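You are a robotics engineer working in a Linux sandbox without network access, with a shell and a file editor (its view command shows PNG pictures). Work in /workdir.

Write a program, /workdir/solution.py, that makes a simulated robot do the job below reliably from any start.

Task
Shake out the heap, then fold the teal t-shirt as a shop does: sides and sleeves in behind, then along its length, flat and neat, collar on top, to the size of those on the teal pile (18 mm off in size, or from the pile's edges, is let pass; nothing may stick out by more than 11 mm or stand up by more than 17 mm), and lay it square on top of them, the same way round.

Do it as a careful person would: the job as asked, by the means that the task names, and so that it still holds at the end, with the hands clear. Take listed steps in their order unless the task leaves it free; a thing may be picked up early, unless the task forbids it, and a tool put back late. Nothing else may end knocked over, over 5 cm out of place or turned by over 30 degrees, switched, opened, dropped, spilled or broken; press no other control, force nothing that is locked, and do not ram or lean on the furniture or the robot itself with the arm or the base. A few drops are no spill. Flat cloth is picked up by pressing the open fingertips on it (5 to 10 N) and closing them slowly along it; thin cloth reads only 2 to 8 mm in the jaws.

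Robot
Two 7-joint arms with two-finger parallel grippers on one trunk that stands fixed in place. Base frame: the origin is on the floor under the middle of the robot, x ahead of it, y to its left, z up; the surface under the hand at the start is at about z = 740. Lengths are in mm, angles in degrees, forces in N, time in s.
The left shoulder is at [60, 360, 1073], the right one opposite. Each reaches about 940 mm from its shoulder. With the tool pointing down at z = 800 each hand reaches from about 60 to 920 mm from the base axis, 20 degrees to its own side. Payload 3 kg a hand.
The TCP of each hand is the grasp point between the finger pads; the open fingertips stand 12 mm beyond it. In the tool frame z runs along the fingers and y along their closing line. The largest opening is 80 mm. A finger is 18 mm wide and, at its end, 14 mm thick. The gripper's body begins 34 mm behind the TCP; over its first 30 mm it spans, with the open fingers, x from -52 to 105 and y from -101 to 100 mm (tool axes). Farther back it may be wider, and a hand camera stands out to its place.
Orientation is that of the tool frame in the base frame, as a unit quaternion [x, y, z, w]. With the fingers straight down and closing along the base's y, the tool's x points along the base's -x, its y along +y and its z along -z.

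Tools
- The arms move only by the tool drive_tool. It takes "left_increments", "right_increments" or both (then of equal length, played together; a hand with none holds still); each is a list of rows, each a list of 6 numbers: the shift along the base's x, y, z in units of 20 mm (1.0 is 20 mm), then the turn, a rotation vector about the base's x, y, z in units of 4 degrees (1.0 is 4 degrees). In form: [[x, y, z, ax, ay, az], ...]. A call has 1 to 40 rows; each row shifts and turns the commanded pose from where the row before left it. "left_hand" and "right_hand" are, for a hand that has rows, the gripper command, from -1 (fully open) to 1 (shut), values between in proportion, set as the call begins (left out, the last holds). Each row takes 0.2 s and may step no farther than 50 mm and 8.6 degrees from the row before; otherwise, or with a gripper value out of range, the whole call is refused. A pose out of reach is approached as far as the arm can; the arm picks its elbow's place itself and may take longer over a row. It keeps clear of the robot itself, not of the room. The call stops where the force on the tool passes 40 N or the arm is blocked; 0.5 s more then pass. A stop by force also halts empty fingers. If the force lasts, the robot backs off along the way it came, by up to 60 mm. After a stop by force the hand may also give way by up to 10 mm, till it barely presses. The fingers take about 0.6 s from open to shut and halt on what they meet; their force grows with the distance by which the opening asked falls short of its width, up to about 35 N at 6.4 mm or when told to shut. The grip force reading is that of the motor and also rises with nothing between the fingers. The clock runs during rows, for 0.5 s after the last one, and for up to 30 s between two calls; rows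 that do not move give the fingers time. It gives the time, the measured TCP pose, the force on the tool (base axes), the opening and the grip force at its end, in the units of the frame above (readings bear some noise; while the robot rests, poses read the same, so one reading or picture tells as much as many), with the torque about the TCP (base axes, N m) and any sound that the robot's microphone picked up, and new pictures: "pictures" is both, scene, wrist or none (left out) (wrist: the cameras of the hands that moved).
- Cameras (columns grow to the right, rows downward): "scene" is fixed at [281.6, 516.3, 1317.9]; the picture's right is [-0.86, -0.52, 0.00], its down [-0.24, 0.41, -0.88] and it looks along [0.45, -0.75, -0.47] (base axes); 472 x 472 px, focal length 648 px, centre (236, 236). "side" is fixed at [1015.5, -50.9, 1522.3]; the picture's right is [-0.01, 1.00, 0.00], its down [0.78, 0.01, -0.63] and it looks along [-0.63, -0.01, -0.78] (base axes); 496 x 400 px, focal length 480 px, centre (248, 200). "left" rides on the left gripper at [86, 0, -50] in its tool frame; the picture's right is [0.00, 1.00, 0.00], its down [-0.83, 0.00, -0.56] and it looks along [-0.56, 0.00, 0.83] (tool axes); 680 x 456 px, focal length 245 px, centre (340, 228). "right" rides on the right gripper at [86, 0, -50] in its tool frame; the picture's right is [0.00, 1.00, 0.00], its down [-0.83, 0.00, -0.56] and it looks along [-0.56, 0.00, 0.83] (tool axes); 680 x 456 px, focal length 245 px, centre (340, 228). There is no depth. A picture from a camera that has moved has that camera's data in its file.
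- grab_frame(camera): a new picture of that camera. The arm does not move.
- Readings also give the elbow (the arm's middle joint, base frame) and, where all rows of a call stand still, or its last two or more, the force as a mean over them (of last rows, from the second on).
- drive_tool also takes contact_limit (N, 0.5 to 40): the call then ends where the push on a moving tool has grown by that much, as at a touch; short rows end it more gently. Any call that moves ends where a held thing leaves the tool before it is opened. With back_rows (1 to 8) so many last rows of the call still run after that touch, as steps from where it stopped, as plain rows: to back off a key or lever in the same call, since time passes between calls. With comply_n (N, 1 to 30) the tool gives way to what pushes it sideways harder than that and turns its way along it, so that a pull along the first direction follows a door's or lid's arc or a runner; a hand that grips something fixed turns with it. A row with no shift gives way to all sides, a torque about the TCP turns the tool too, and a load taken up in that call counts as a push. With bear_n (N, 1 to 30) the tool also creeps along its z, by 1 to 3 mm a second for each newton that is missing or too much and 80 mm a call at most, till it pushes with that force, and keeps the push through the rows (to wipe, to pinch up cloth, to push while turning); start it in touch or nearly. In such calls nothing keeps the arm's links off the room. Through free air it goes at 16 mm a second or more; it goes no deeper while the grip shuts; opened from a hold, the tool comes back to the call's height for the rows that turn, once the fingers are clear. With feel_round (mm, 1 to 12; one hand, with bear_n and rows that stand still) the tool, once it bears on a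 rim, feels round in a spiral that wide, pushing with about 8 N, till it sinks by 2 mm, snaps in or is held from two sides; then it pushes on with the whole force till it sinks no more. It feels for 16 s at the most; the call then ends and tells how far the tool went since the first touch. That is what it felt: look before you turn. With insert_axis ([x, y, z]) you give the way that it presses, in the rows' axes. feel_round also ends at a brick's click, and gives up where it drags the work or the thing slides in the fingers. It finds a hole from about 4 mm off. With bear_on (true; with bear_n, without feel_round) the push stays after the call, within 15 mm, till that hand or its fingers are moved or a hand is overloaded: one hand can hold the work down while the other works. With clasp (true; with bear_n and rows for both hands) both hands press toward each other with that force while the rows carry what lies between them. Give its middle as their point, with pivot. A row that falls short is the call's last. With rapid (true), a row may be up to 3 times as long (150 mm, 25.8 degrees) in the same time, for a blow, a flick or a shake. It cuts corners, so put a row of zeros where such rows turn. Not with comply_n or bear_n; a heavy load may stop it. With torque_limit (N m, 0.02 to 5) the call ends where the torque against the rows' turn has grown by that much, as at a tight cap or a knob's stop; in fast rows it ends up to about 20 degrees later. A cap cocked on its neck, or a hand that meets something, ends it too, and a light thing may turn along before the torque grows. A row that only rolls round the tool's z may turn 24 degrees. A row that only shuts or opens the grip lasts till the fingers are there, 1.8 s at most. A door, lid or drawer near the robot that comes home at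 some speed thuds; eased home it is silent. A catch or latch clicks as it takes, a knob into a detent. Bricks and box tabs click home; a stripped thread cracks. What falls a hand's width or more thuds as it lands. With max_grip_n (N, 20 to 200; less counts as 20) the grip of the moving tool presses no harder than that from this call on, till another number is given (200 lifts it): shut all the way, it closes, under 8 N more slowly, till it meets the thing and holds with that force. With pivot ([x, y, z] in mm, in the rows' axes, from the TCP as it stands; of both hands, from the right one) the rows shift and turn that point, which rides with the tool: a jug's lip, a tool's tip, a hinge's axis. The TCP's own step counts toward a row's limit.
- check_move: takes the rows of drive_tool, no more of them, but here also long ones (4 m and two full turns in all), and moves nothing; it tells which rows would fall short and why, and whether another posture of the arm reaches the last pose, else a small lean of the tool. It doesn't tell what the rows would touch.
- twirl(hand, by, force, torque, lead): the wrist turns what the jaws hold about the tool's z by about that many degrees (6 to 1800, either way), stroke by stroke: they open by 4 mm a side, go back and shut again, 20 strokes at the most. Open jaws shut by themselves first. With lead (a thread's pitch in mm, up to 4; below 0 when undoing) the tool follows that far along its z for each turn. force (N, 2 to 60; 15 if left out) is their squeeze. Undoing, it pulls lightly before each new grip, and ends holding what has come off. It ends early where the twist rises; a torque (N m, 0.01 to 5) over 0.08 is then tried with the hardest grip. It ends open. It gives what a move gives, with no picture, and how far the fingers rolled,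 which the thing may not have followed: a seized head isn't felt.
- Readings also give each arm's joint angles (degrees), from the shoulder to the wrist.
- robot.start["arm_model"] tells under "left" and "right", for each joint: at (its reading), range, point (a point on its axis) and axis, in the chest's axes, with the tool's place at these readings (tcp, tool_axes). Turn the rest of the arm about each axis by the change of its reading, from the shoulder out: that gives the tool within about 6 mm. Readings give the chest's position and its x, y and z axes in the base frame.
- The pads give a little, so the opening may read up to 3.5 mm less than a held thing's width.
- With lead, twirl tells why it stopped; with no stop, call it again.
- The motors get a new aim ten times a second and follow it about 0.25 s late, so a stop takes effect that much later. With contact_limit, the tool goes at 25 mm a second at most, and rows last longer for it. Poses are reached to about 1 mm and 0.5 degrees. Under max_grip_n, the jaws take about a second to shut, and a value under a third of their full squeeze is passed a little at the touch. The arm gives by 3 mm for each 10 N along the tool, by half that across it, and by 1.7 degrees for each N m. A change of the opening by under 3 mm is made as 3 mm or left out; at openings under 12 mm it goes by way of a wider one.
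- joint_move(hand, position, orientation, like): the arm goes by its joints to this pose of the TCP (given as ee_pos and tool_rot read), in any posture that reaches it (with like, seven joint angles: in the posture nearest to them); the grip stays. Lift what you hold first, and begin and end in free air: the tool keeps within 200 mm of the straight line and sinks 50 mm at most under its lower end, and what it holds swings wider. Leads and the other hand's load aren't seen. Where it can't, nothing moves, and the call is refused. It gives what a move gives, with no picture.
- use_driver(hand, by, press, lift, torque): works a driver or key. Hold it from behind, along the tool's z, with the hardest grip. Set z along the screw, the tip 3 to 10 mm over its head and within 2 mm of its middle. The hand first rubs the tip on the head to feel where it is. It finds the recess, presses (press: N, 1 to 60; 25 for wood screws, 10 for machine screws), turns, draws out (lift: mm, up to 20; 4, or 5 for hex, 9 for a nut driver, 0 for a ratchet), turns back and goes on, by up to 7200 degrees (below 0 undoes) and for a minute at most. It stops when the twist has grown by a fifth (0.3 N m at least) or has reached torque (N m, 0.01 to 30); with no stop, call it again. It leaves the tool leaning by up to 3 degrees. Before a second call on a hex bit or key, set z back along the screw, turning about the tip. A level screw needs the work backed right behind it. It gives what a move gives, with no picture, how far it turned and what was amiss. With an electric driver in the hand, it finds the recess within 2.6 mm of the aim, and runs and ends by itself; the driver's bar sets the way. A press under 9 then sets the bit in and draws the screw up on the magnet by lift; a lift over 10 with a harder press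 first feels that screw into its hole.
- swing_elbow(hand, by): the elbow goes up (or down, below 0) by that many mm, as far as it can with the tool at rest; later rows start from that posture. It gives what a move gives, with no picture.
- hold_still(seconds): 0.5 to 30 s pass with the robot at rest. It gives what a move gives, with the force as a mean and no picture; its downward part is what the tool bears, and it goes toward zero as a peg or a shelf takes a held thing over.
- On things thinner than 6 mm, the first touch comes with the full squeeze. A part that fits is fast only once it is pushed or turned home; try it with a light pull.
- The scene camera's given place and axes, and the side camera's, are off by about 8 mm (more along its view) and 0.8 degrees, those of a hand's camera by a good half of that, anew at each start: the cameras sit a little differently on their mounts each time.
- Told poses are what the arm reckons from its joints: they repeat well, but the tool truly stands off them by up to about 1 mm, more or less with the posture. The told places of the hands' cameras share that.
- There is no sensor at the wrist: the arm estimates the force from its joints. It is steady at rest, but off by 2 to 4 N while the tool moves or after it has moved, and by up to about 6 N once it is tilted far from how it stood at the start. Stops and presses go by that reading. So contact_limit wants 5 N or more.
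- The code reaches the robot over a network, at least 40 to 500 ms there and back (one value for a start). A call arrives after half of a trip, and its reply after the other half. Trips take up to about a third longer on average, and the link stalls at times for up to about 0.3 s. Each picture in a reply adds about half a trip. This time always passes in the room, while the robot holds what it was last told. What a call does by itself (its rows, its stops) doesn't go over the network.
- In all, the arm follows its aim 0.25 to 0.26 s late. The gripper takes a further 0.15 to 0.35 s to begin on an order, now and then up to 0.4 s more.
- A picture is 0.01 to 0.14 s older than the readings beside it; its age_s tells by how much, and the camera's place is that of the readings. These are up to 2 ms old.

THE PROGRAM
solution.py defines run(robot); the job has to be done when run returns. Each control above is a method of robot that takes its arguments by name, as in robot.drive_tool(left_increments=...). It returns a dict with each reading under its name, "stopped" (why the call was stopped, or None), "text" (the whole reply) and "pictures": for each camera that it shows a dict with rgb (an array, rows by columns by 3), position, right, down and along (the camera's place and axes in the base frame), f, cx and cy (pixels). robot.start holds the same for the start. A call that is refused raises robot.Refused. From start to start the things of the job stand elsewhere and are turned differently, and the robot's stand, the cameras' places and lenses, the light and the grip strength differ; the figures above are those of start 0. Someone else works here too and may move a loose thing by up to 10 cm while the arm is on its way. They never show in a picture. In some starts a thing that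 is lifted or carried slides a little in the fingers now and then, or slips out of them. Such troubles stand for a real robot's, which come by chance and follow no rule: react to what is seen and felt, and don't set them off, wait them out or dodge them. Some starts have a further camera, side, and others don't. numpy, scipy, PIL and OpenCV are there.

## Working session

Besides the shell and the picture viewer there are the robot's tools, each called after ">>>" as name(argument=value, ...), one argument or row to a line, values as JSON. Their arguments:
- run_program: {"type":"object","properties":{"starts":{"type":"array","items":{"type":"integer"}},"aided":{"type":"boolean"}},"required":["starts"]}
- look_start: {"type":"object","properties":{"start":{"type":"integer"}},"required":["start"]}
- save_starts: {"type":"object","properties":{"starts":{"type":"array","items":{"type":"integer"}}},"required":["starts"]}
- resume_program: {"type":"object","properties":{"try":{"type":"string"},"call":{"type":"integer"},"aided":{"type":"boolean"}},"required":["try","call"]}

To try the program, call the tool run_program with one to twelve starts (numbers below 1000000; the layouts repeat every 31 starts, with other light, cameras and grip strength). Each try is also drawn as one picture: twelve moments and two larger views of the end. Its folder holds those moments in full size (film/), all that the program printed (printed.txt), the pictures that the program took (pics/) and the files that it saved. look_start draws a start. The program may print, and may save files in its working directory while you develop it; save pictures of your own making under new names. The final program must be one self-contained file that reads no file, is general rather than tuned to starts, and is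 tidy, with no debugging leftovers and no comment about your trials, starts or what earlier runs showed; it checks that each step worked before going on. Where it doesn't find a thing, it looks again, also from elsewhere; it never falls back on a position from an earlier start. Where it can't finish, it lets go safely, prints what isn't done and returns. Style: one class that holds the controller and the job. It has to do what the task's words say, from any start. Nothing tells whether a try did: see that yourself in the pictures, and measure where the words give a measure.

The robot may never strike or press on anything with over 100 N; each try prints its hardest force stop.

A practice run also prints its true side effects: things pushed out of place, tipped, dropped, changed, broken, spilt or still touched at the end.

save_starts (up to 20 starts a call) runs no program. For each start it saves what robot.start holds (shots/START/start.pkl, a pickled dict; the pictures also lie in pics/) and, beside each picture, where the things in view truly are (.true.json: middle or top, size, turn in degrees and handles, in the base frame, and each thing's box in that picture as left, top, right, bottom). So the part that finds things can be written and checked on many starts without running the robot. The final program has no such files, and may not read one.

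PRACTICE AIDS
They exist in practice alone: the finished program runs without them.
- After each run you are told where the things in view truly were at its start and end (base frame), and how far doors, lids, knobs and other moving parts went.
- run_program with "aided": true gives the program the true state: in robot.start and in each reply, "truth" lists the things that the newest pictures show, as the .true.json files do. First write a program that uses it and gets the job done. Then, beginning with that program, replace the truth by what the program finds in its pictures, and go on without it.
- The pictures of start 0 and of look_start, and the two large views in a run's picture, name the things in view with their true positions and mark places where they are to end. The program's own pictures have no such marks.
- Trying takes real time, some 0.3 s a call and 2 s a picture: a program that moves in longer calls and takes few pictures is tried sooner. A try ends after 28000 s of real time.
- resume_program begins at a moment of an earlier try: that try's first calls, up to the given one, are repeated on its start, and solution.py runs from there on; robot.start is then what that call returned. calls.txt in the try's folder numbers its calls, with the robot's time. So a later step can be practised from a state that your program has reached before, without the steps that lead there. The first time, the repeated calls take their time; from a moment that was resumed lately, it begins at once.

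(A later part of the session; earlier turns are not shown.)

View /tmp/m.png

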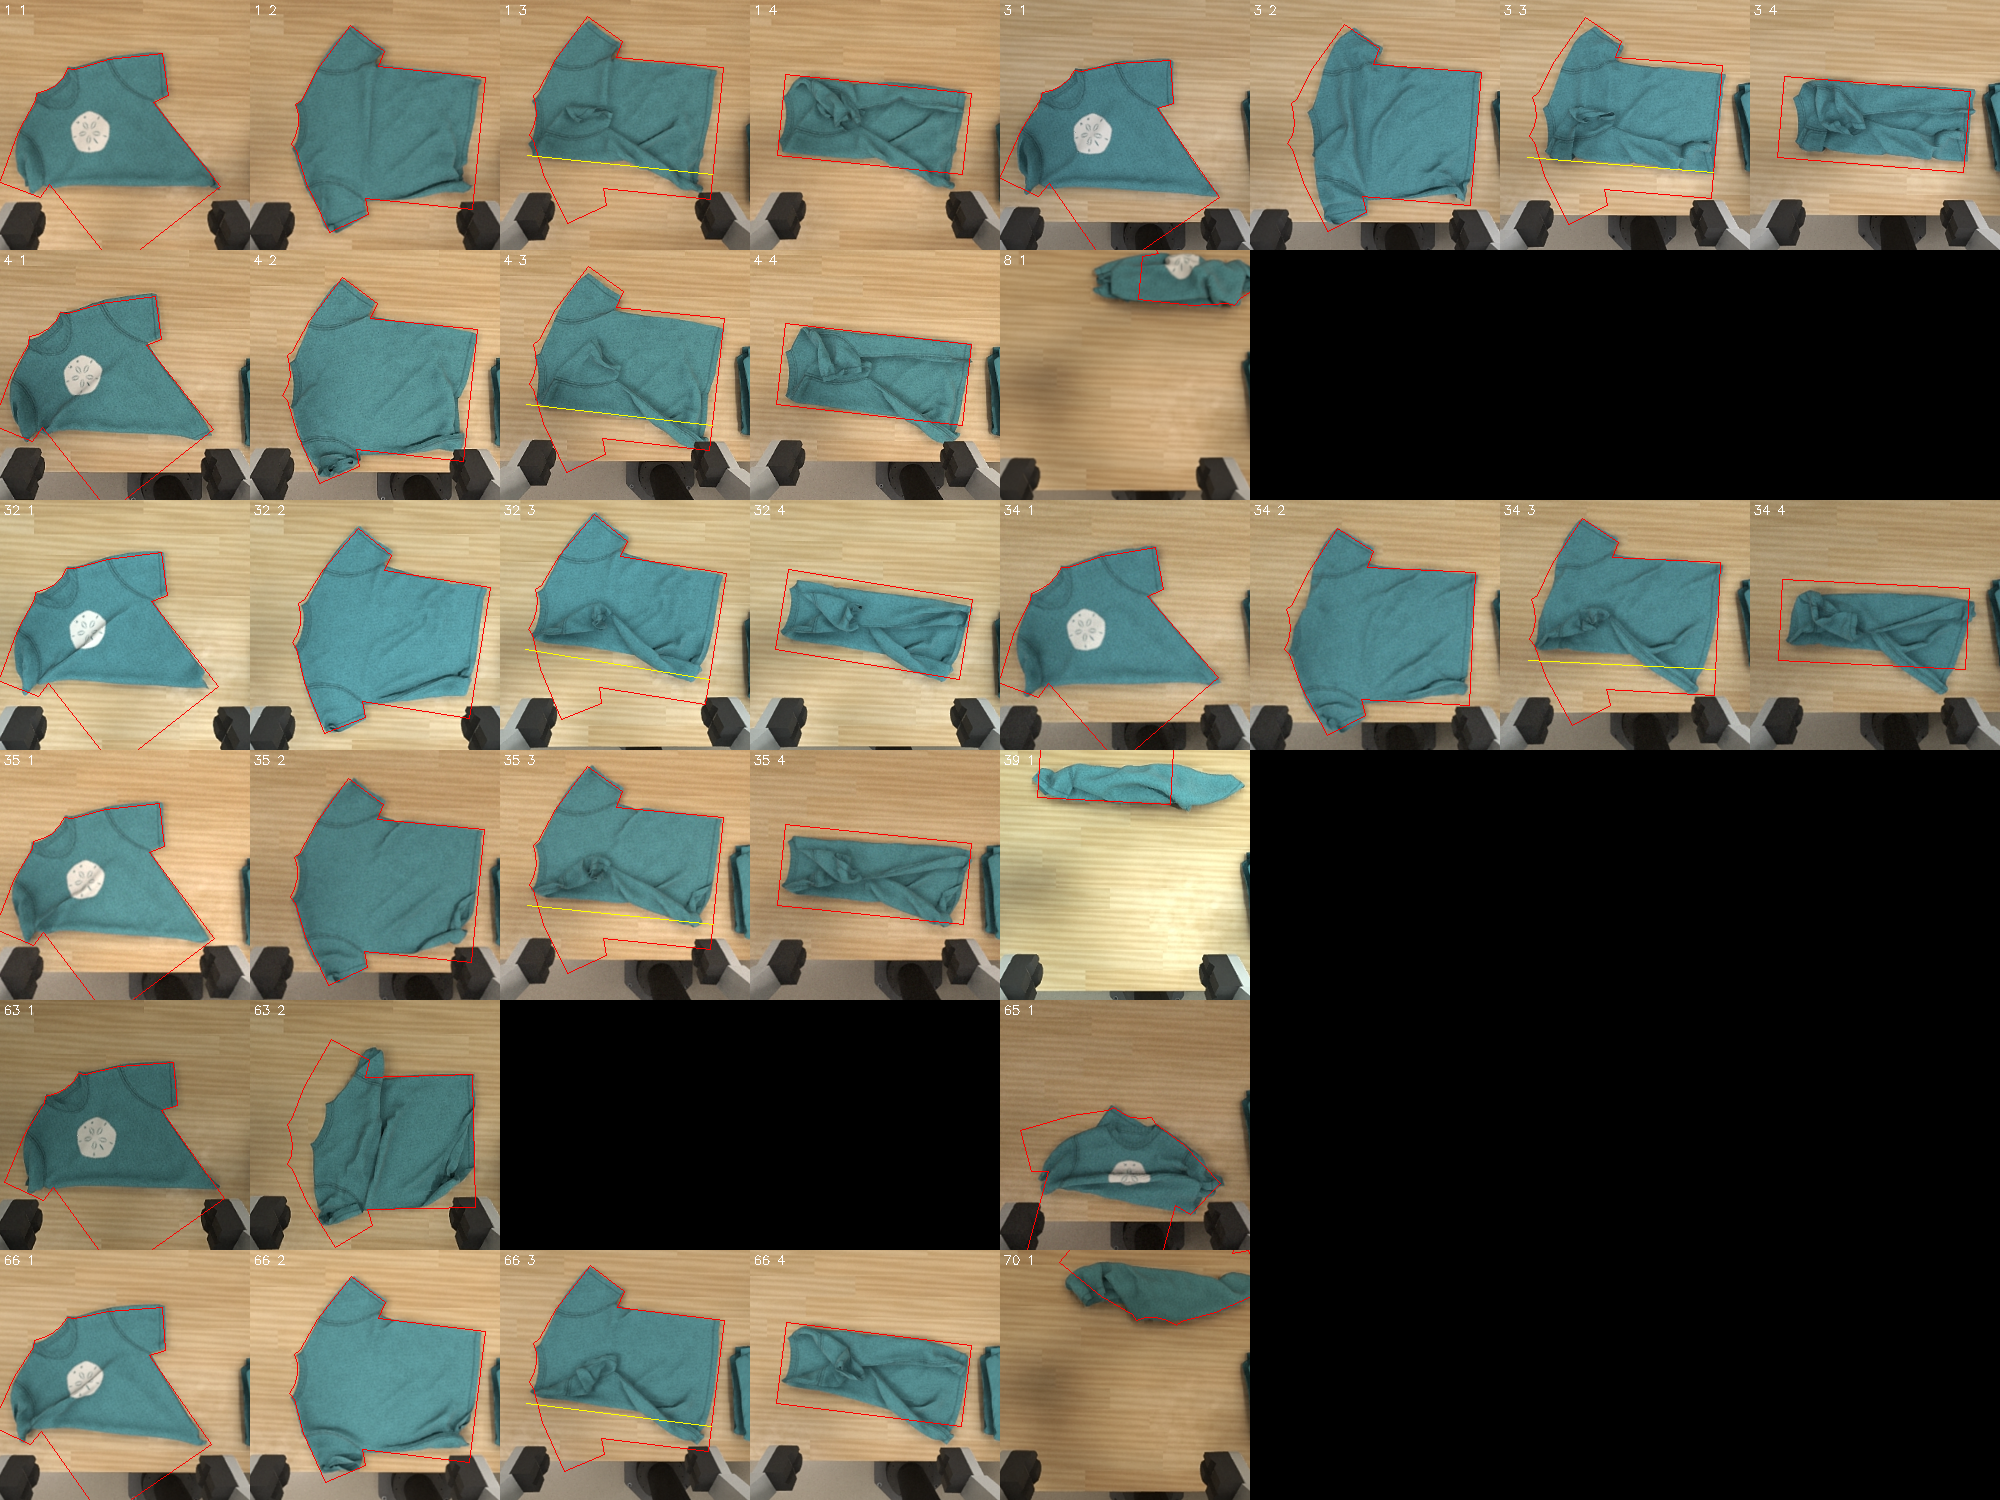

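```bash
cd /workdir; ls; ls runs | tail -20; cat dev/core.py
```

```text
dev
pics
runs
shots
solution.py
start0
005_start63
005_start74
005_start77
006_start13
006_start18
006_start2
006_start7
007_start16
008_start1
008_start3
008_start32
008_start34
008_start35
008_start39
008_start4
008_start63
008_start65
008_start66
008_start70
008_start8
import cv2
import numpy as np
from scipy.optimize import least_squares
from scipy.spatial import cKDTree
from scipy.spatial.transform import Rotation

HANDS = ("left", "right")
DOWN = Rotation.from_quat([0, 1, 0, 0])
HALF = np.array([(13, 0), (9, 28), (0, 51), (13, 64), (47, 147), (119, 266), (214, 210), (202, 169),
                 (478, 170)], float)


def unit(v):
    return np.asarray(v, float) / max(np.linalg.norm(v), 1e-9)


def heading(v):
    return np.degrees(np.arctan2(v[1], v[0]))


def ray(degrees):
    return np.array([np.cos(np.radians(degrees)), np.sin(np.radians(degrees))])


def across(v):
    return np.array([-v[1], v[0]])


def rotation(pose):
    lean = Rotation.from_rotvec([pose[5], -pose[4], 0], degrees=True)
    return lean * Rotation.from_euler("z", pose[3], degrees=True) * DOWN


def place(frame, points):
    """Points of a plane figure, put at frame = (x, y, heading)."""
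    axis = ray(frame[2])
    return np.asarray(points, float) @ np.array([axis, across(axis)]) + frame[:2]


def local(frame, points):
    axis = ray(frame[2])
    return (np.asarray(points, float) - frame[:2]) @ np.array([axis, across(axis)]).T


def trace(polygon, step=4.0):
    """Evenly spaced points round a polygon, with their outward normals."""
    ring = np.vstack([polygon, polygon[:1]])
    run = np.r_[0, np.cumsum(np.linalg.norm(np.diff(ring, axis=0), axis=1))]
    at = np.linspace(0, run[-1], max(int(run[-1] / step), 8), endpoint=False)
    points = np.c_[np.interp(at, run, ring[:, 0]), np.interp(at, run, ring[:, 1])]
    along = np.roll(points, -1, 0) - np.roll(points, 1, 0)
    along /= np.linalg.norm(along, axis=1, keepdims=True) + 1e-9
    turn = np.sign(cv2.contourArea(points.astype("f4"), oriented=True))
    return points, turn * np.c_[along[:, 1], -along[:, 0]]


def project(cam, points):
    d = np.asarray(points, float) - cam["position"]
    depth = np.maximum(d @ cam["along"], 1e-3)
    return np.stack([cam["cx"] + cam["f"] * (d @ cam["right"]) / depth,
                     cam["cy"] + cam["f"] * (d @ cam["down"]) / depth], -1) - 0.5


class TopView:
    """A picture redrawn as seen from straight above on a level plane."""

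    def __init__(self, cam, z, centre, half=520, step=1.5):
        self.cam, self.z, self.step = cam, z, step
        self.origin = np.asarray(centre, float) - half
        n = int(2 * half / step)
        x, y = np.meshgrid(self.origin[0] + step * np.arange(n), self.origin[1] + step * np.arange(n))
        uv = np.clip(project(cam, np.stack([x, y, np.full_like(x, z)], -1)), -9, 9999).astype("f4")
        self.rgb = cv2.remap(cam["rgb"].astype("f4"), uv[..., 0], uv[..., 1], cv2.INTER_LINEAR)
        self.seen = (uv.min(-1) > 1) & (uv < np.array(cam["rgb"].shape[1::-1]) - 2).all(-1)
        r, g, b = cv2.split(cv2.GaussianBlur(self.rgb, (0, 0), 1.0))
        cold = (g + b) / 2
        self.teal = ((cold - r > 0.08 * (cold + r) + 2) & (g > 1.1 * r) & self.seen).astype("u1")
        self.teal = cv2.morphologyEx(self.teal, cv2.MORPH_OPEN, np.ones((3, 3), "u1"))

    def pixels(self, points):
        return np.round((np.asarray(points) - self.origin) / self.step).astype("i4")

    def fill(self, polygon):
        return cv2.fillPoly(np.zeros_like(self.teal), [self.pixels(polygon)], 1)

    def outlines(self, mask, least=4000):
        found = cv2.findContours(mask, cv2.RETR_EXTERNAL, cv2.CHAIN_APPROX_NONE)[0]
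        found = sorted((c for c in found if cv2.contourArea(c) * self.step ** 2 > least), key=cv2.contourArea)
        return [c[:, 0] * self.step + self.origin for c in found[::-1]]

    def prints(self, least=300):
        """(area, middle) of the light patches that teal cloth surrounds, the largest first."""
        found, tree = cv2.findContours(self.teal, cv2.RETR_CCOMP, cv2.CHAIN_APPROX_NONE)
        patches = []
        for c, link in zip(found, tree[0] if found else []):
            m = cv2.moments(c)
            if link[3] >= 0 and m["m00"] * self.step ** 2 > least:
                inside = cv2.fillPoly(np.zeros_like(self.teal), [c], 1) > 0
                blue = np.median(self.rgb[inside][:, 2])
                red = np.median(self.rgb[inside][:, 0])
                if blue > 0.74 * red and red > 1.3 * np.median(self.rgb[self.teal > 0][:, 0]):
                    patches.append((m["m00"] * self.step ** 2,
                                    np.array([m["m10"], m["m01"]]) / m["m00"] * self.step + self.origin))
        return sorted(patches, key=lambda p: -p[0])


def settle(model, outline, frame, reaches=(25, 15, 10, 7, 7), weights=None):
    """Slides a model outline onto a seen one; gives the frame and each model point's miss."""
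    points, normals = model
    seen, seen_normals = trace(outline, 3.0)
    seen_normals = sum(np.roll(seen_normals, k, 0) for k in (-1, 0, 1)) / 3
    tree = cKDTree(np.c_[seen, 14 * seen_normals])
    frame = np.array(frame, float)
    for reach in list(reaches) + [None]:
        p, n = place(frame, points), place(np.r_[0, 0, frame[2]], normals)
        miss, nearest = tree.query(np.c_[p, 14 * n])
        if reach is None:
            return frame, miss
        w = 1 / (1 + (miss / reach) ** 4) * (1 if weights is None else weights)
        arm = p - frame[:2]
        jacobian = np.c_[n, np.radians(arm[:, 0] * n[:, 1] - arm[:, 1] * n[:, 0])]
        gap = ((seen[nearest] - p) * n).sum(1)
        frame += np.linalg.solve(jacobian.T @ (jacobian * w[:, None]) + 0.05 * np.eye(3), jacobian.T @ (w * gap))


def match(polygon, outline, headings=range(0, 360, 8), keep=5, cell=6.0):
    """The frame at which most of a polygon's edge lies on a seen outline, with each point's miss."""
    model = trace(polygon)
    middle = model[0].mean(0)
    size = 192
    seen, seen_normals = trace(outline)
    origin = seen.mean(0) - cell * size / 2

    def field(points, normals):
        grid = np.zeros((size, size), complex)
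        at = np.round(points / cell).astype(int) % size
        np.add.at(grid, (at[:, 0], at[:, 1]), normals[:, 0] + 1j * normals[:, 1])
        return np.fft.fft2(grid)

    k = np.fft.fftfreq(size)
    target = field(seen - origin, seen_normals) * np.exp(-2 * (np.pi * 1.5) ** 2 * (k[:, None] ** 2 + k ** 2))
    trials = []
    for angle in headings:
        turn = np.r_[0, 0, angle]
        score = np.fft.ifft2(target * field(place(turn, model[0] - middle), place(turn, model[1])).conj()).real
        best = np.unravel_index(score.argmax(), score.shape)
        trials.append((score.max(), np.r_[origin + cell * np.array(best) - place(turn, middle), angle]))
    fits = [settle(model, outline, f) for _, f in sorted(trials, key=lambda t: -t[0])[:keep]]
    return max(fits, key=lambda fit: np.sum(1 / (1 + (fit[1] / 10) ** 4)))


SHIRT = np.vstack([HALF, HALF[:0:-1] * [1, -1]])


def corrected(cam, mount):
    """A hand camera's data with its mount's offset (mm) and twist (degrees), in its own axes, put right."""
    axes = np.array([cam["right"], cam["down"], cam["along"]])
    right, down, along = Rotation.from_rotvec(mount[3:6], degrees=True).as_matrix().T @ axes
    return dict(cam, position=cam["position"] + mount[:3] @ axes, right=right, down=down, along=along)


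def sight_lines(cam, pixels):
    p = np.asarray(pixels, float) + 0.5
    rays = (cam["along"] + np.outer((p[:, 0] - cam["cx"]) / cam["f"], cam["right"])
            + np.outer((p[:, 1] - cam["cy"]) / cam["f"], cam["down"]))
    return rays / np.linalg.norm(rays, axis=1, keepdims=True)


def calibrate(shots, z, centre):
    """The mounts of the hand cameras at which the sight lines to the same features meet."""
    sift = cv2.SIFT_create(900, contrastThreshold=0.008, enable_precise_upscale=True)
    marks = []
    for _, cam in shots:
        view = TopView(cam, z + 20, centre, 450, 1.6)
        grey = np.clip(view.rgb.mean(2), 0, 255).astype("u1")
        keys, codes = sift.detectAndCompute(grey, cv2.erode(view.seen.astype("u1"), np.ones((15, 15), "u1")))
        at = np.array([k.pt for k in keys]).reshape(-1, 2) * view.step + view.origin
        marks.append((at, project(cam, np.c_[at, np.full(len(at), view.z)]), codes))
    pairs = []
    for i in range(len(shots)):
        for j in range(i):
            if min(len(marks[i][0]), len(marks[j][0])) < 2:
                continue
            good = np.array([(m.queryIdx, m.trainIdx) for m, n in cv2.BFMatcher().knnMatch(marks[i][2], marks[j][2], 2)
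                             if m.distance < 0.8 * n.distance], int).reshape(-1, 2)
            good = good[np.linalg.norm(marks[i][0][good[:, 0]] - marks[j][0][good[:, 1]], axis=1) < 45]
            if len(good):
                pairs.append((i, j, marks[i][1][good[:, 0]], marks[j][1][good[:, 1]]))

    def misses(x):
        cams = [corrected(cam, x.reshape(2, -1)[HANDS.index(hand)]) for hand, cam in shots]
        gaps = [x / np.tile([5, 5, 5, 0.5, 0.5, 0.5], 2)]
        for i, j, a, b in pairs:
            normal = np.cross(sight_lines(cams[i], a), sight_lines(cams[j], b))
            gaps.append(normal @ (cams[i]["position"] - cams[j]["position"]) / (np.linalg.norm(normal, axis=1) + 0.03))
        return np.concatenate(gaps)

    x = np.zeros(12)
    for scale in (5.0, 1.0):
        x = least_squares(misses, x, loss="cauchy", f_scale=scale, max_nfev=15).x
    return dict(zip(HANDS, x.reshape(2, -1)))


def box(length, width):
    return np.array([(1, 1), (-1, 1), (-1, -1), (1, -1)]) * [length / 2, width / 2]


def square_up(outline, frame, size):
    """Sets each side of a rectangle on the outline; gives its frame, its size and the share of it that was seen."""
    points, normals = trace(outline, 2.0)
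    frame, size = np.array(frame, float), np.array(size, float)
    for reach in (30, 18, 10, 8):
        p, n = local(frame, points), local(np.r_[0, 0, frame[2]], normals)
        sides, turns, share = np.array([size / 2, -size / 2]).T, [], []
        for axis in (0, 1):
            for k, sign in enumerate((1, -1)):
                near = ((abs(p[:, axis] - sides[axis, k]) < reach) & (sign * n[:, axis] > 0.6)
                        & (abs(p[:, 1 - axis]) < 0.45 * size[1 - axis]))
                share.append(min(near.sum() * 2.0 / (0.9 * size[1 - axis]), 1))
                if near.sum() > 15:
                    slope, sides[axis, k] = np.polyfit(p[near, 1 - axis], p[near, axis], 1)
                    turns.append((slope if axis else -slope, p[near, 1 - axis].var() * near.sum()))
        turn = np.average([t for t, _ in turns], weights=[w for _, w in turns]) if turns else 0.0
        frame = np.r_[place(frame, sides.mean(1)), frame[2] + np.degrees(turn)]
        size = sides[:, 0] - sides[:, 1]
    return frame, size, float(np.mean(share))


def find_pile(view, size):
    """The folded shirt that shows its print: (frame with its axis toward the collar, size, score, print)."""
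    best = None
    for _, middle in view.prints(4000):
        for outline in view.outlines(view.teal):
            if cv2.pointPolygonTest(outline.astype("f4"), tuple(middle), False) < 0:
                continue
            model = trace(box(*size))
            fits = [settle(model, outline, np.r_[middle + 0.175 * size[0] * ray(a), a]) for a in range(0, 360, 15)]
            frame = max(fits, key=lambda fit: np.sum(1 / (1 + (fit[1] / 10) ** 4)))[0]
            found = min((square_up(outline, frame + [0, 0, a], size) for a in (0, 90, 180, 270)),
                        key=lambda f: np.linalg.norm(local(f[0], middle) + [0.175 * size[0], 0]) - 30 * f[2])
            if best is None or found[2] > best[2]:
                best = (*found, middle)
    return best if best and best[2] > 0.6 else None


def find_table(views, point):
    """The table's edge between the robot and a point on the table, as a frame whose axis points inward."""
    votes = seen = 0
    for view in views:
        r, _, b = cv2.split(cv2.blur(view.rgb, (3, 3)) + 1)
        warmth = np.log(r / b) + 0.15 * np.log(r)
        cloth = cv2.dilate(view.teal, np.ones((7, 7), "u1")) > 0
        round_point = cv2.circle(np.zeros_like(view.teal), tuple(view.pixels(point)), int(190 / view.step), 1, -1) > 0
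        wood = np.percentile(warmth[round_point & view.seen & ~cloth], 65)
        votes = votes + (((warmth > wood - 0.2) | cloth) & view.seen)
        seen = seen + view.seen
    top = cv2.morphologyEx((votes > 0.5 * seen).astype("u1"), cv2.MORPH_OPEN, np.ones((9, 9), "u1"))
    points, _ = trace(views[0].outlines(top)[0])
    best = None
    for angle in np.arange(-80, 80, 0.5):
        depth = points @ ray(angle)
        facing = (depth < np.asarray(point) @ ray(angle)) & (np.linalg.norm(points - point, axis=1) < 600)
        counts, bins = np.histogram(depth[facing], np.arange(-200, 1000, 3.0))
        counts = np.convolve(counts, [1, 2, 1], "same")
        if best is None or counts.max() > best[0]:
            best = (counts.max(), np.r_[(bins[counts.argmax()] + 1.5) * ray(angle), angle])
    return best[1]
```

```bash
cd /workdir; cat dev/arm.py dev/job.py dev/log.py dev/exp.py dev/snaps.py
```

```text
class Arms:
    def __init__(self, robot):
        self.robot = robot
        self.read = robot.start
        model = robot.start["arm_model"]
        chest = np.array(robot.start["chest position"])
        self.shoulder = {h: chest + model[h]["point"][0] for h in HANDS}
        self.aim = {h: self.measured(h, 0.0) for h in HANDS}
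        self.mount = {h: np.zeros(6) for h in HANDS}
        self.table_z = 740.0

    def measured(self, hand, near_yaw):
        turn = Rotation.from_quat(self.read[hand + "_tool_rot"])
        z = turn.apply([0, 0, 1])
        pose = np.r_[self.read[hand + "_ee_pos"], 0, unit(z[:2]) * np.degrees(np.arccos(np.clip(-z[2], -1, 1)))]
        yaw = (rotation(pose).inv() * turn).as_rotvec(degrees=True)[2]
        pose[3] = near_yaw + (-yaw - near_yaw + 180) % 360 - 180
        return pose

    def stretch(self, hand, pose):
        """How far the wrist is from the shoulder."""
        lean = np.radians(np.linalg.norm(pose[4:]))
        z = np.r_[np.sin(lean) * unit(pose[4:]), -np.cos(lean)]
        to = pose[:3] - 207 * z - self.shoulder[hand]
        return np.hypot(to @ z, np.linalg.norm(to - (to @ z) * z) - 88)

    def outward(self, hand, point):
        return unit(np.asarray(point[:2]) - self.shoulder[hand][:2])

    def eased(self, hand, pose):
        """The pose, leaned outward (and at last drawn in) until the arm reaches it."""
        pose = np.array(pose, float)
        out = self.outward(hand, pose)
        while self.stretch(hand, pose) > 713:
            if pose[4:] @ out < 50:
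                pose[4:] += 0.25 * out
            else:
                pose[:2] -= 2 * out
        return pose

    def drive(self, rows, grip=None, **options):
        arguments = {h + "_increments": r for h, r in rows.items()}
        arguments.update({h + "_hand": float(np.clip(1 - w / 40, -1, 1)) for h, w in (grip or {}).items()})
        self.read = self.robot.drive_tool(**arguments, **options)
        return self.read

    def glide(self, paths, speed=48.0, grip=None, rest=0, rapid=False, **options):
        """Moves one hand or both, in step, through poses (x, y, z, yaw, lean x, lean y)."""
        paths = {h: np.atleast_2d(np.array(p, float)) for h, p in paths.items()}
        legs = len(next(iter(paths.values())))
        speeds = np.broadcast_to(speed, legs)
        most = 25.0 if rapid else 8.4
        track = {h: [self.aim[h]] for h in paths}
        for leg in range(legs):
            ends = {h: (track[h][-1], self.eased(h, p[leg])) for h, p in paths.items()}
            count = max(1, *(int(np.ceil(np.linalg.norm((b - a)[:3]) / speeds[leg] - 1e-6)) for a, b in ends.values()))
            while True:
                part = {h: [a] + [self.eased(h, a + (b - a) * (i + 1) / count) for i in range(count)]
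                        for h, (a, b) in ends.items()}
                steps = np.vstack([self.increments(p) for p in part.values()])
                excess = max(np.linalg.norm(steps[:, 3:], axis=1).max() * 4 / most,
                             np.linalg.norm(steps[:, :3], axis=1).max() * 20 / (149.5 if rapid else 49.8))
                if excess <= 1:
                    break
                count = max(count + 1, int(count * min(excess, 2)))
            for h in paths:
                track[h] += part[h][1:]
        for h in paths:
            track[h] += [track[h][-1]] * rest
        total = len(track[h]) - 1
        if rapid:
            options["rapid"] = True
        for first in range(0, total, 40):
            last = min(first + 40, total)
            shown = options if last == total else {k: v for k, v in options.items() if k != "pictures"}
            reply = self.drive({h: self.increments(t[first:last + 1]).tolist() for h, t in track.items()}, grip, **shown)
            cut = bool(reply["stopped"]) or "out of reach" in reply["text"]
            for h in paths:
                self.aim[h] = track[h][last]
                now = self.measured(h, self.aim[h][3])
                if cut or np.linalg.norm((now - self.aim[h])[:3]) > 25:
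                    self.aim[h] = now
            if cut:
                return False
        return True

    @staticmethod
    def increments(track):
        track = np.array(track)
        turns = Rotation.concatenate([rotation(p) for p in track])
        return np.c_[np.diff(track[:, :3], axis=0) / 20, (turns[1:] * turns[:-1].inv()).as_rotvec(degrees=True) / 4]

    def moved(self, hand, dx=0.0, dy=0.0, dz=0.0):
        return self.aim[hand] + [dx, dy, dz, 0, 0, 0]

    # ---- hands on cloth ----

    def grip_pose(self, hand, point, closing, slack=0):
        """A pose with both fingertips level at a point, closing along a heading; None if out of reach."""
        azimuth = heading(self.outward(hand, point))
        side = 1 if hand == "right" else -1
        for off in sorted(np.arange(-slack, slack + 1, 5), key=abs):
            first = (side * (closing + off - 90 - azimuth) - 22) % 180 + 22
            yaw = azimuth + side * first
            camera = ray(yaw + 180)
            out = camera @ self.outward(hand, point)
            for lean in range(0, 33 if out > 0 else 16):
                way = np.sign(out) * camera
                sin, cos = np.sin(np.radians(lean)), np.cos(np.radians(lean))
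                pose = np.r_[np.asarray(point) - 12 * sin * way, self.table_z + 12 * cos + 6 * sin, yaw, lean * way]
                if self.stretch(hand, pose) < 710:
                    return pose
                if lean > 6 + 30 * abs(out):
                    break
        return None

    def pinch(self, poses, opening=70, thick=3.0, force=7):
        up = np.array([0, 0, 1, 0, 0, 0])
        paths = {h: [np.r_[self.aim[h][:2], max(self.aim[h][2], p[2] + 110), self.aim[h][3:]], p + 90 * up] for h, p in poses.items()}
        if all(self.aim[h][2] >= p[2] + 110 for h, p in poses.items()):
            paths = {h: p[1:] for h, p in paths.items()}
        self.glide(paths, grip={h: opening for h in poses}, rapid=True, speed=90)
        self.glide({h: [p + (thick + 12) * up, p + thick * up] for h, p in poses.items()}, speed=(40, 12))
        self.drive({h: [[0] * 6] for h in poses}, {h: 0 for h in poses}, bear_n=force)
        for h in poses:
            self.aim[h] = self.measured(h, self.aim[h][3])
            if not self.read["stopped"]:
                self.aim[h][2] -= 0.3 * force
        return self.holding(*poses)

    def holding(self, *hands):
        return all(self.read[h + "_width"] > 0.9 for h in hands)

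    def let_go(self, hands, opening=50, rise=90):
        self.drive({h: [[0] * 6] for h in hands}, {h: opening for h in hands})
        self.glide({h: self.moved(h, dz=rise) for h in hands}, speed=45)

    def shake(self, hands, times=2):
        self.glide({h: [self.moved(h, dz=-90), self.aim[h]] * times for h in hands}, speed=95, rapid=True)

    # ---- looking ----

    def camera(self, hand):
        return corrected(self.read["pictures"][hand], self.mount[hand])

    def park(self, hand):
        side = 1 if hand == "left" else -1
        return np.array([470, side * 400, 1020, -side * 130, 0, 0], float)

    def overhead(self, hand, point, height):
        """The pose that puts a hand's camera above a point, looking down."""
        azimuth = heading(self.outward(hand, point))
        yaw = np.clip(-180, azimuth - 200, azimuth - 150) if hand == "left" else np.clip(180, azimuth + 150, azimuth + 200)
        way = ray(yaw + 180)
        return np.r_[np.asarray(point) - 75 * way, self.table_z + height - 88, yaw, 34 * way]

    def look(self, hand, point, height=480, z=4, park=True):
        paths = {hand: self.overhead(hand, point, height)}
        other = HANDS[hand == "left"]
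        if park:
            paths[other] = self.park(other)
        self.glide(paths, rapid=True, speed=100, rest=1, pictures="wrist", grip={h: 80 for h in paths})
        self.view = TopView(self.camera(hand), self.table_z + z, point)
        return self.view

    def shirt_outline(self, view):
        """The outline of the teal cloth that is not the pile."""
        corners = place(self.pile, box(*(self.pile_size + 36)))
        eye = view.cam["position"]
        shadow = [eye[:2] + (corners - eye[:2]) * (eye[2] - view.z) / (eye[2] - z) for z in (self.table_z, self.pile_z)]
        hull = cv2.convexHull(np.vstack(shadow).astype("f4"))[:, 0]
        found = view.outlines(view.teal & (1 - view.fill(hull)), 9000)
        return found[0] if found else None

    def survey(self):
        shots = []
        for left, right in (([560, 250, 1200, 0, -12, 0], [540, -250, 1200, 0, -12, 0]),
                            ([600, 200, 1180, -90, 0, 15], [600, -200, 1180, 90, 0, -15]),
                            ([640, 130, 1000, -180, 20, -15], [600, -220, 1000, 175, 20, 0]),
                            ([600, 200, 1200, -180, 30, 0], [560, -220, 1200, 175, 30, 0])):
            self.glide({"left": left, "right": right}, rapid=True, speed=100, rest=1, pictures="wrist")
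            shots += [(h, self.read["pictures"][h]) for h in HANDS]
        self.mount = calibrate(shots, self.table_z, (650, -50))
        cams = [corrected(cam, self.mount[h]) for h, cam in shots]
        self.pile_z = self.table_z + 38
        self.pile, self.pile_size, _, _ = find_pile(TopView(cams[-1], self.pile_z - 8, (650, -200)), (225, 200))
        heap = self.shirt_outline(TopView(cams[-2], self.table_z + 10, (650, 0)))
        self.edge = find_table([TopView(c, self.table_z, (600, 50), 600, 4) for c in cams[:4] + cams[6:]], heap.mean(0))
        return heap.mean(0)

    # ---- opening the shirt ----

    def tips(self, outline, reach=45):
        """(bluntness, point, outward direction) of an outline's corners, the sharpest first."""
        points, _ = trace(outline, 3.0)
        k = int(reach / 3)
        hull = set(cv2.convexHull(points.astype("f4"), returnPoints=False)[:, 0])
        found = []
        for i in hull:
            a, b = unit(points[i - k] - points[i]), unit(points[(i + k) % len(points)] - points[i])
            found.append((np.degrees(np.arccos(np.clip(a @ b, -1, 1))), points[i], -unit(a + b)))
        kept = []
        for tip in sorted(found, key=lambda t: t[0]):
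            if all(np.linalg.norm(tip[1] - t[1]) > 40 for t in kept):
                kept.append(tip)
        return kept

    def at(self, depth, side, z=None):
        """A place given by its depth from the table's edge and its way along that edge."""
        p = place(self.edge, (depth, side))
        return p if z is None else np.r_[p, self.table_z + z]

    def plan(self):
        near = self.edge[:2] @ ray(self.edge[2])
        self.hem_side = max(local(self.edge, place(self.pile, box(*self.pile_size)))[:, 1].max() + 70, -110)
        self.depth = max(200, 600 - near)
        self.far = 850 - near
        self.work = np.r_[self.at(self.depth, self.hem_side + 478), self.edge[2] - 90]

    def diagonal(self, middle):
        outline = self.shirt_outline(self.look("left", middle, 330, z=10))
        for _, tip, way in self.tips(outline):
            pose = self.grip_pose("left", tip - 22 * way, heading(way) + 90, 30)
            if pose is not None:
                break
        self.pinch({"left": pose}, 80)
        yaw = self.aim["left"][3]
        line = max(self.depth - 50, 130)
        start = max(self.hem_side + 110, 30)
        self.glide({"left": [self.moved("left", dz=150), np.r_[self.at(line, start + 50, 560), yaw, 0, 0]]}, rapid=True, speed=70)
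        self.shake(["left"], 1)
        self.glide({"left": [np.r_[self.at(line, start, 490), yaw, 0, 0], np.r_[self.at(line, start + 490, 60), yaw, 0, 0]]})
        outline = self.shirt_outline(self.look("right", self.at(line, start + 70), 330, park=False))
        held = self.aim["left"][:2]
        tip = outline[np.argmax(np.linalg.norm(outline - held, axis=1))]
        way = unit(tip - outline[np.linalg.norm(outline - tip, axis=1) < 45].mean(0))
        self.pinch({"right": self.grip_pose("right", tip - 18 * way, heading(way) + 90, 45)}, 64)
        span = min(np.linalg.norm(self.aim["left"][:2] - self.aim["right"][:2]) + 55, 490)
        sides = {"right": self.hem_side + 10, "left": self.hem_side + 10 + span}
        end = max(self.depth - 150, 50)

        def pose(h, depth, z, slack=0):
            return np.r_[self.at(depth, sides[h] - (slack if h == "left" else 0), z), self.aim[h][3], 0, 0]

        self.glide({h: [self.moved(h, dz=90), pose(h, line + 50, 440)] for h in HANDS}, rapid=True, speed=60)
        self.shake(HANDS)
        self.glide({h: [pose(h, min(end + 370, self.far), 350), pose(h, end + 30, 40), pose(h, end, 22, 15)] for h in HANDS})
        self.let_go(HANDS, 70)

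    def see_shirt(self):
        view = self.look("left", place(self.work, (240, 0)), 520)
        self.outline = self.shirt_outline(view)
        self.frame, self.miss = match(SHIRT, self.outline)
        self.face_up = any(cv2.pointPolygonTest(self.outline.astype("f4"), tuple(p), False) > 0 for _, p in view.prints())
        return np.mean(self.miss < 10)

    def corner(self, point, way, within=60):
        """The seen corner near a point of the pattern that juts out most in a direction of the pattern."""
        p, w = place(self.frame, point), place(np.r_[0, 0, self.frame[2]], unit(way))
        near = self.outline[np.linalg.norm(self.outline - p, axis=1) < within]
        return (near[np.argmax(near @ w)], w) if len(near) else (None, w)

    def spread(self, s):
        cuff, cuff_way = self.corner((119, s * 266), (-0.4, s))
        hem, hem_way = self.corner((478, s * 170), (1, s * 0.8), 80)
        closing = self.frame[2] + 90
        self.pinch({"left": self.grip_pose("left", cuff - 20 * cuff_way, closing, 90),
                    "right": self.grip_pose("right", hem - 22 * hem_way, closing, 90)}, 64)
        turn = (self.work[2] - self.frame[2] + 180) % 360 - 180
        yaws = {h: self.usable(h, self.aim[h][3] + turn) for h in HANDS}
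        held = {"left": (126, -248), "right": (462, -156)}
        reach = self.far - self.depth

        def hanging(h, v):
            return np.r_[place(self.work, (held[h][0], v)), self.table_z + 290 - held[h][1], yaws[h], 0, 0]

        self.glide({h: [self.moved(h, dz=100), hanging(h, 50)] for h in HANDS}, rapid=True, speed=60)
        self.shake(HANDS)
        self.glide({h: [hanging(h, min(reach, 300)), np.r_[place(self.work, held[h]), self.table_z + 20, yaws[h], 0, 0]] for h in HANDS}, speed=(48, 45))
        self.let_go(HANDS, 60)

    def usable(self, hand, yaw):
        return np.clip(yaw, -200, 60) if hand == "left" else np.clip(yaw, -60, 200)

    # ---- folding ----

    MODE = 0
    OPEN = 48
    ARC = 0.8

    def fold_side(self, s, crease):
        spots = {"left": (162, s * 228), "right": (460, s * 158)}
        closing = {h: self.frame[2] + (90, 0, 90)[self.MODE] for h in HANDS}
        if self.MODE == 2:
            closing = {"left": self.frame[2] + s * 60, "right": self.frame[2] - s * 45}
        if self.MODE == 1:
            spots = {"left": (166, s * 220), "right": (468, s * 154)}
        poses = {h: self.grip_pose(h, place(self.frame, spots[h]), closing[h], 90) for h in HANDS}
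        self.pinch(poses, self.OPEN)
        paths = {}
        for h, (u, v) in spots.items():
            r = v - s * crease
            paths[h] = []
            for a in np.radians([20, 45, 70, 95, 120, 145, 165, 180]):
                p = place(self.frame, (u, s * crease + r * np.cos(a)))
                paths[h].append(np.r_[p, self.table_z + 12 + self.ARC * abs(r) * np.sin(a) + 12 * a / np.pi, poses[h][3], 0, 0])
        self.glide(paths, speed=35)
        self.let_go(HANDS, 36, 70)


import os, time, builtins, pickle
_log = open('log.txt', 'a')
def log(*a): builtins.print(*a, file=_log, flush=True)
def ints(v): return [int(round(a)) for a in np.ravel(v)]
START = int(os.getcwd().split('start')[-1].split('_')[0])
class Spy:
    def __init__(s, robot):
        s.r = robot; s.start = robot.start; s.Refused = robot.Refused; s.n = 0; s.t = robot.start['time_s']; s.truth = robot.start.get('truth'); s.pics = []
    def __getattr__(s, name):
        def f(**kw):
            t = time.time(); L = getattr(s.r, name)(**kw); s.n += 1
            hs = [h for h in HANDS if h + '_increments' in kw]
            import inspect
            tag = '/'.join([f.function for f in inspect.stack()[1:6] if f.function not in ('drive', 'glide', 'run', '<module>')][:2])
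            if hs:
                log(f"#{s.n} {tag} r{len(kw[hs[0]+'_increments'])} t={L['time_s']} ({L['time_s']-s.t:.1f}/{time.time()-t:.0f})", *[f"{h[0]}:{ints(L[h+'_ee_pos'])} F{ints(L[h+'_contact_force'])} w{L[h+'_width']}" for h in hs])
            else: log(f"#{s.n} {tag} {name}")
            s.t = L.get('time_s', s.t)
            for l in L['text'].split('\n'):
                if not any(l.startswith(a) for a in ('time_s', 'left_', 'right_', 'chest', 'left joints', 'right joints', 'stops so far')) and hs: log('     !', l[:260])
            if L.get('truth'):
                s.truth = L['truth']
                for t in s.truth:
                    if t['name'] == 'teal t-shirt': log('      T', *[ints(p) for p in t['own_corners']], 'n', ints(t['neck']), t['lies_open'], t['top_z'], {k: v for k, v in t.items() if k not in ('name', 'corners', 'own_corners', 'neck', 'lies_open', 'top_z', 'centre', 'box')} or '')
            return L
        return f
    def shirt(s): return [t for t in s.truth if t['name'] == 'teal t-shirt'][0]
def snap(a, name, polys=(), pts=()):
    v = a.view; im = np.clip(v.rgb, 0, 255).astype('u1').copy()
    pickle.dump((v.cam, v.z, v.origin + 520, list(polys), list(pts)), open(f'snap_{name}.pkl', 'wb'))
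def run(robot):
    a = Arms(Spy(robot)); k = START // 31
    a.MODE = k % 3; a.OPEN = (48, 70)[(START % 31) in (3, 8)]
    m = a.survey(); a.plan(); log('pile', a.pile, a.pile_size, 'edge', a.edge, 'work', a.work)
    a.diagonal(m)
    q = a.see_shirt(); log('fit', q, a.frame, a.face_up); snap(a, '1', [place(a.frame, SHIRT)])
    if q < 0.3: return
    pts = trace(SHIRT)[0]
    s = 1 if np.sum(a.miss[pts[:, 1] > 100] < 12) > np.sum(a.miss[pts[:, 1] < -100] < 12) else -1
    a.spread(s)
    q = a.see_shirt(); log('fit', q, a.frame, a.face_up); snap(a, '2', [place(a.frame, SHIRT)])
    if q < 0.45: return
    a.fold_side(-1, 104)
    a.look('left', place(a.frame, (240, 0)), 450); snap(a, '3', [place(a.frame, SHIRT), place(a.frame, [(0, -104), (478, -104)])])
    a.fold_side(1, 104)
    a.look('left', place(a.frame, (240, 0)), 450); snap(a, '4', [place(a.frame, box(478, 208) + [239, 0])])
import sys,pickle,os; sys.path.insert(0,'/workdir/dev')
from t_fit import *
run,names,cols,size=sys.argv[1],sys.argv[2].split(','),int(sys.argv[3]),int(sys.argv[4])
half=float(sys.argv[5]) if len(sys.argv)>5 else 320
only=sys.argv[6].split(',') if len(sys.argv)>6 else None
ims=[]
for d in sorted(glob.glob(f'/workdir/runs/{run}_*'),key=lambda d:int(d.split('start')[-1].split('_')[0])):
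    st=d.split('start')[-1]
    if only and st not in only: continue
    for n in (names if names!=['all'] else [f.split('snap_')[-1][:-4] for f in sorted(glob.glob(d+'/snap_*.pkl'))]):
        fs=sorted(glob.glob(f'{d}/snap_{n}.pkl'))
        if not fs: ims.append(np.zeros((size,size,3),'u1'));continue
        cam,z,c,polys,pts=pickle.load(open(fs[-1],'rb'))
        v=TopView(cam,z,c,half,2*half/size)
        ims.append(show(v,[(p,col) for p,col in zip(polys,[(255,0,0),(255,255,0),(255,0,255),(0,0,255)]*3)],[(p,(255,0,255)) for p in pts],f'{st} {fs[-1].split("snap_")[-1][:-4]}',size))
sheet(ims,cols)
```

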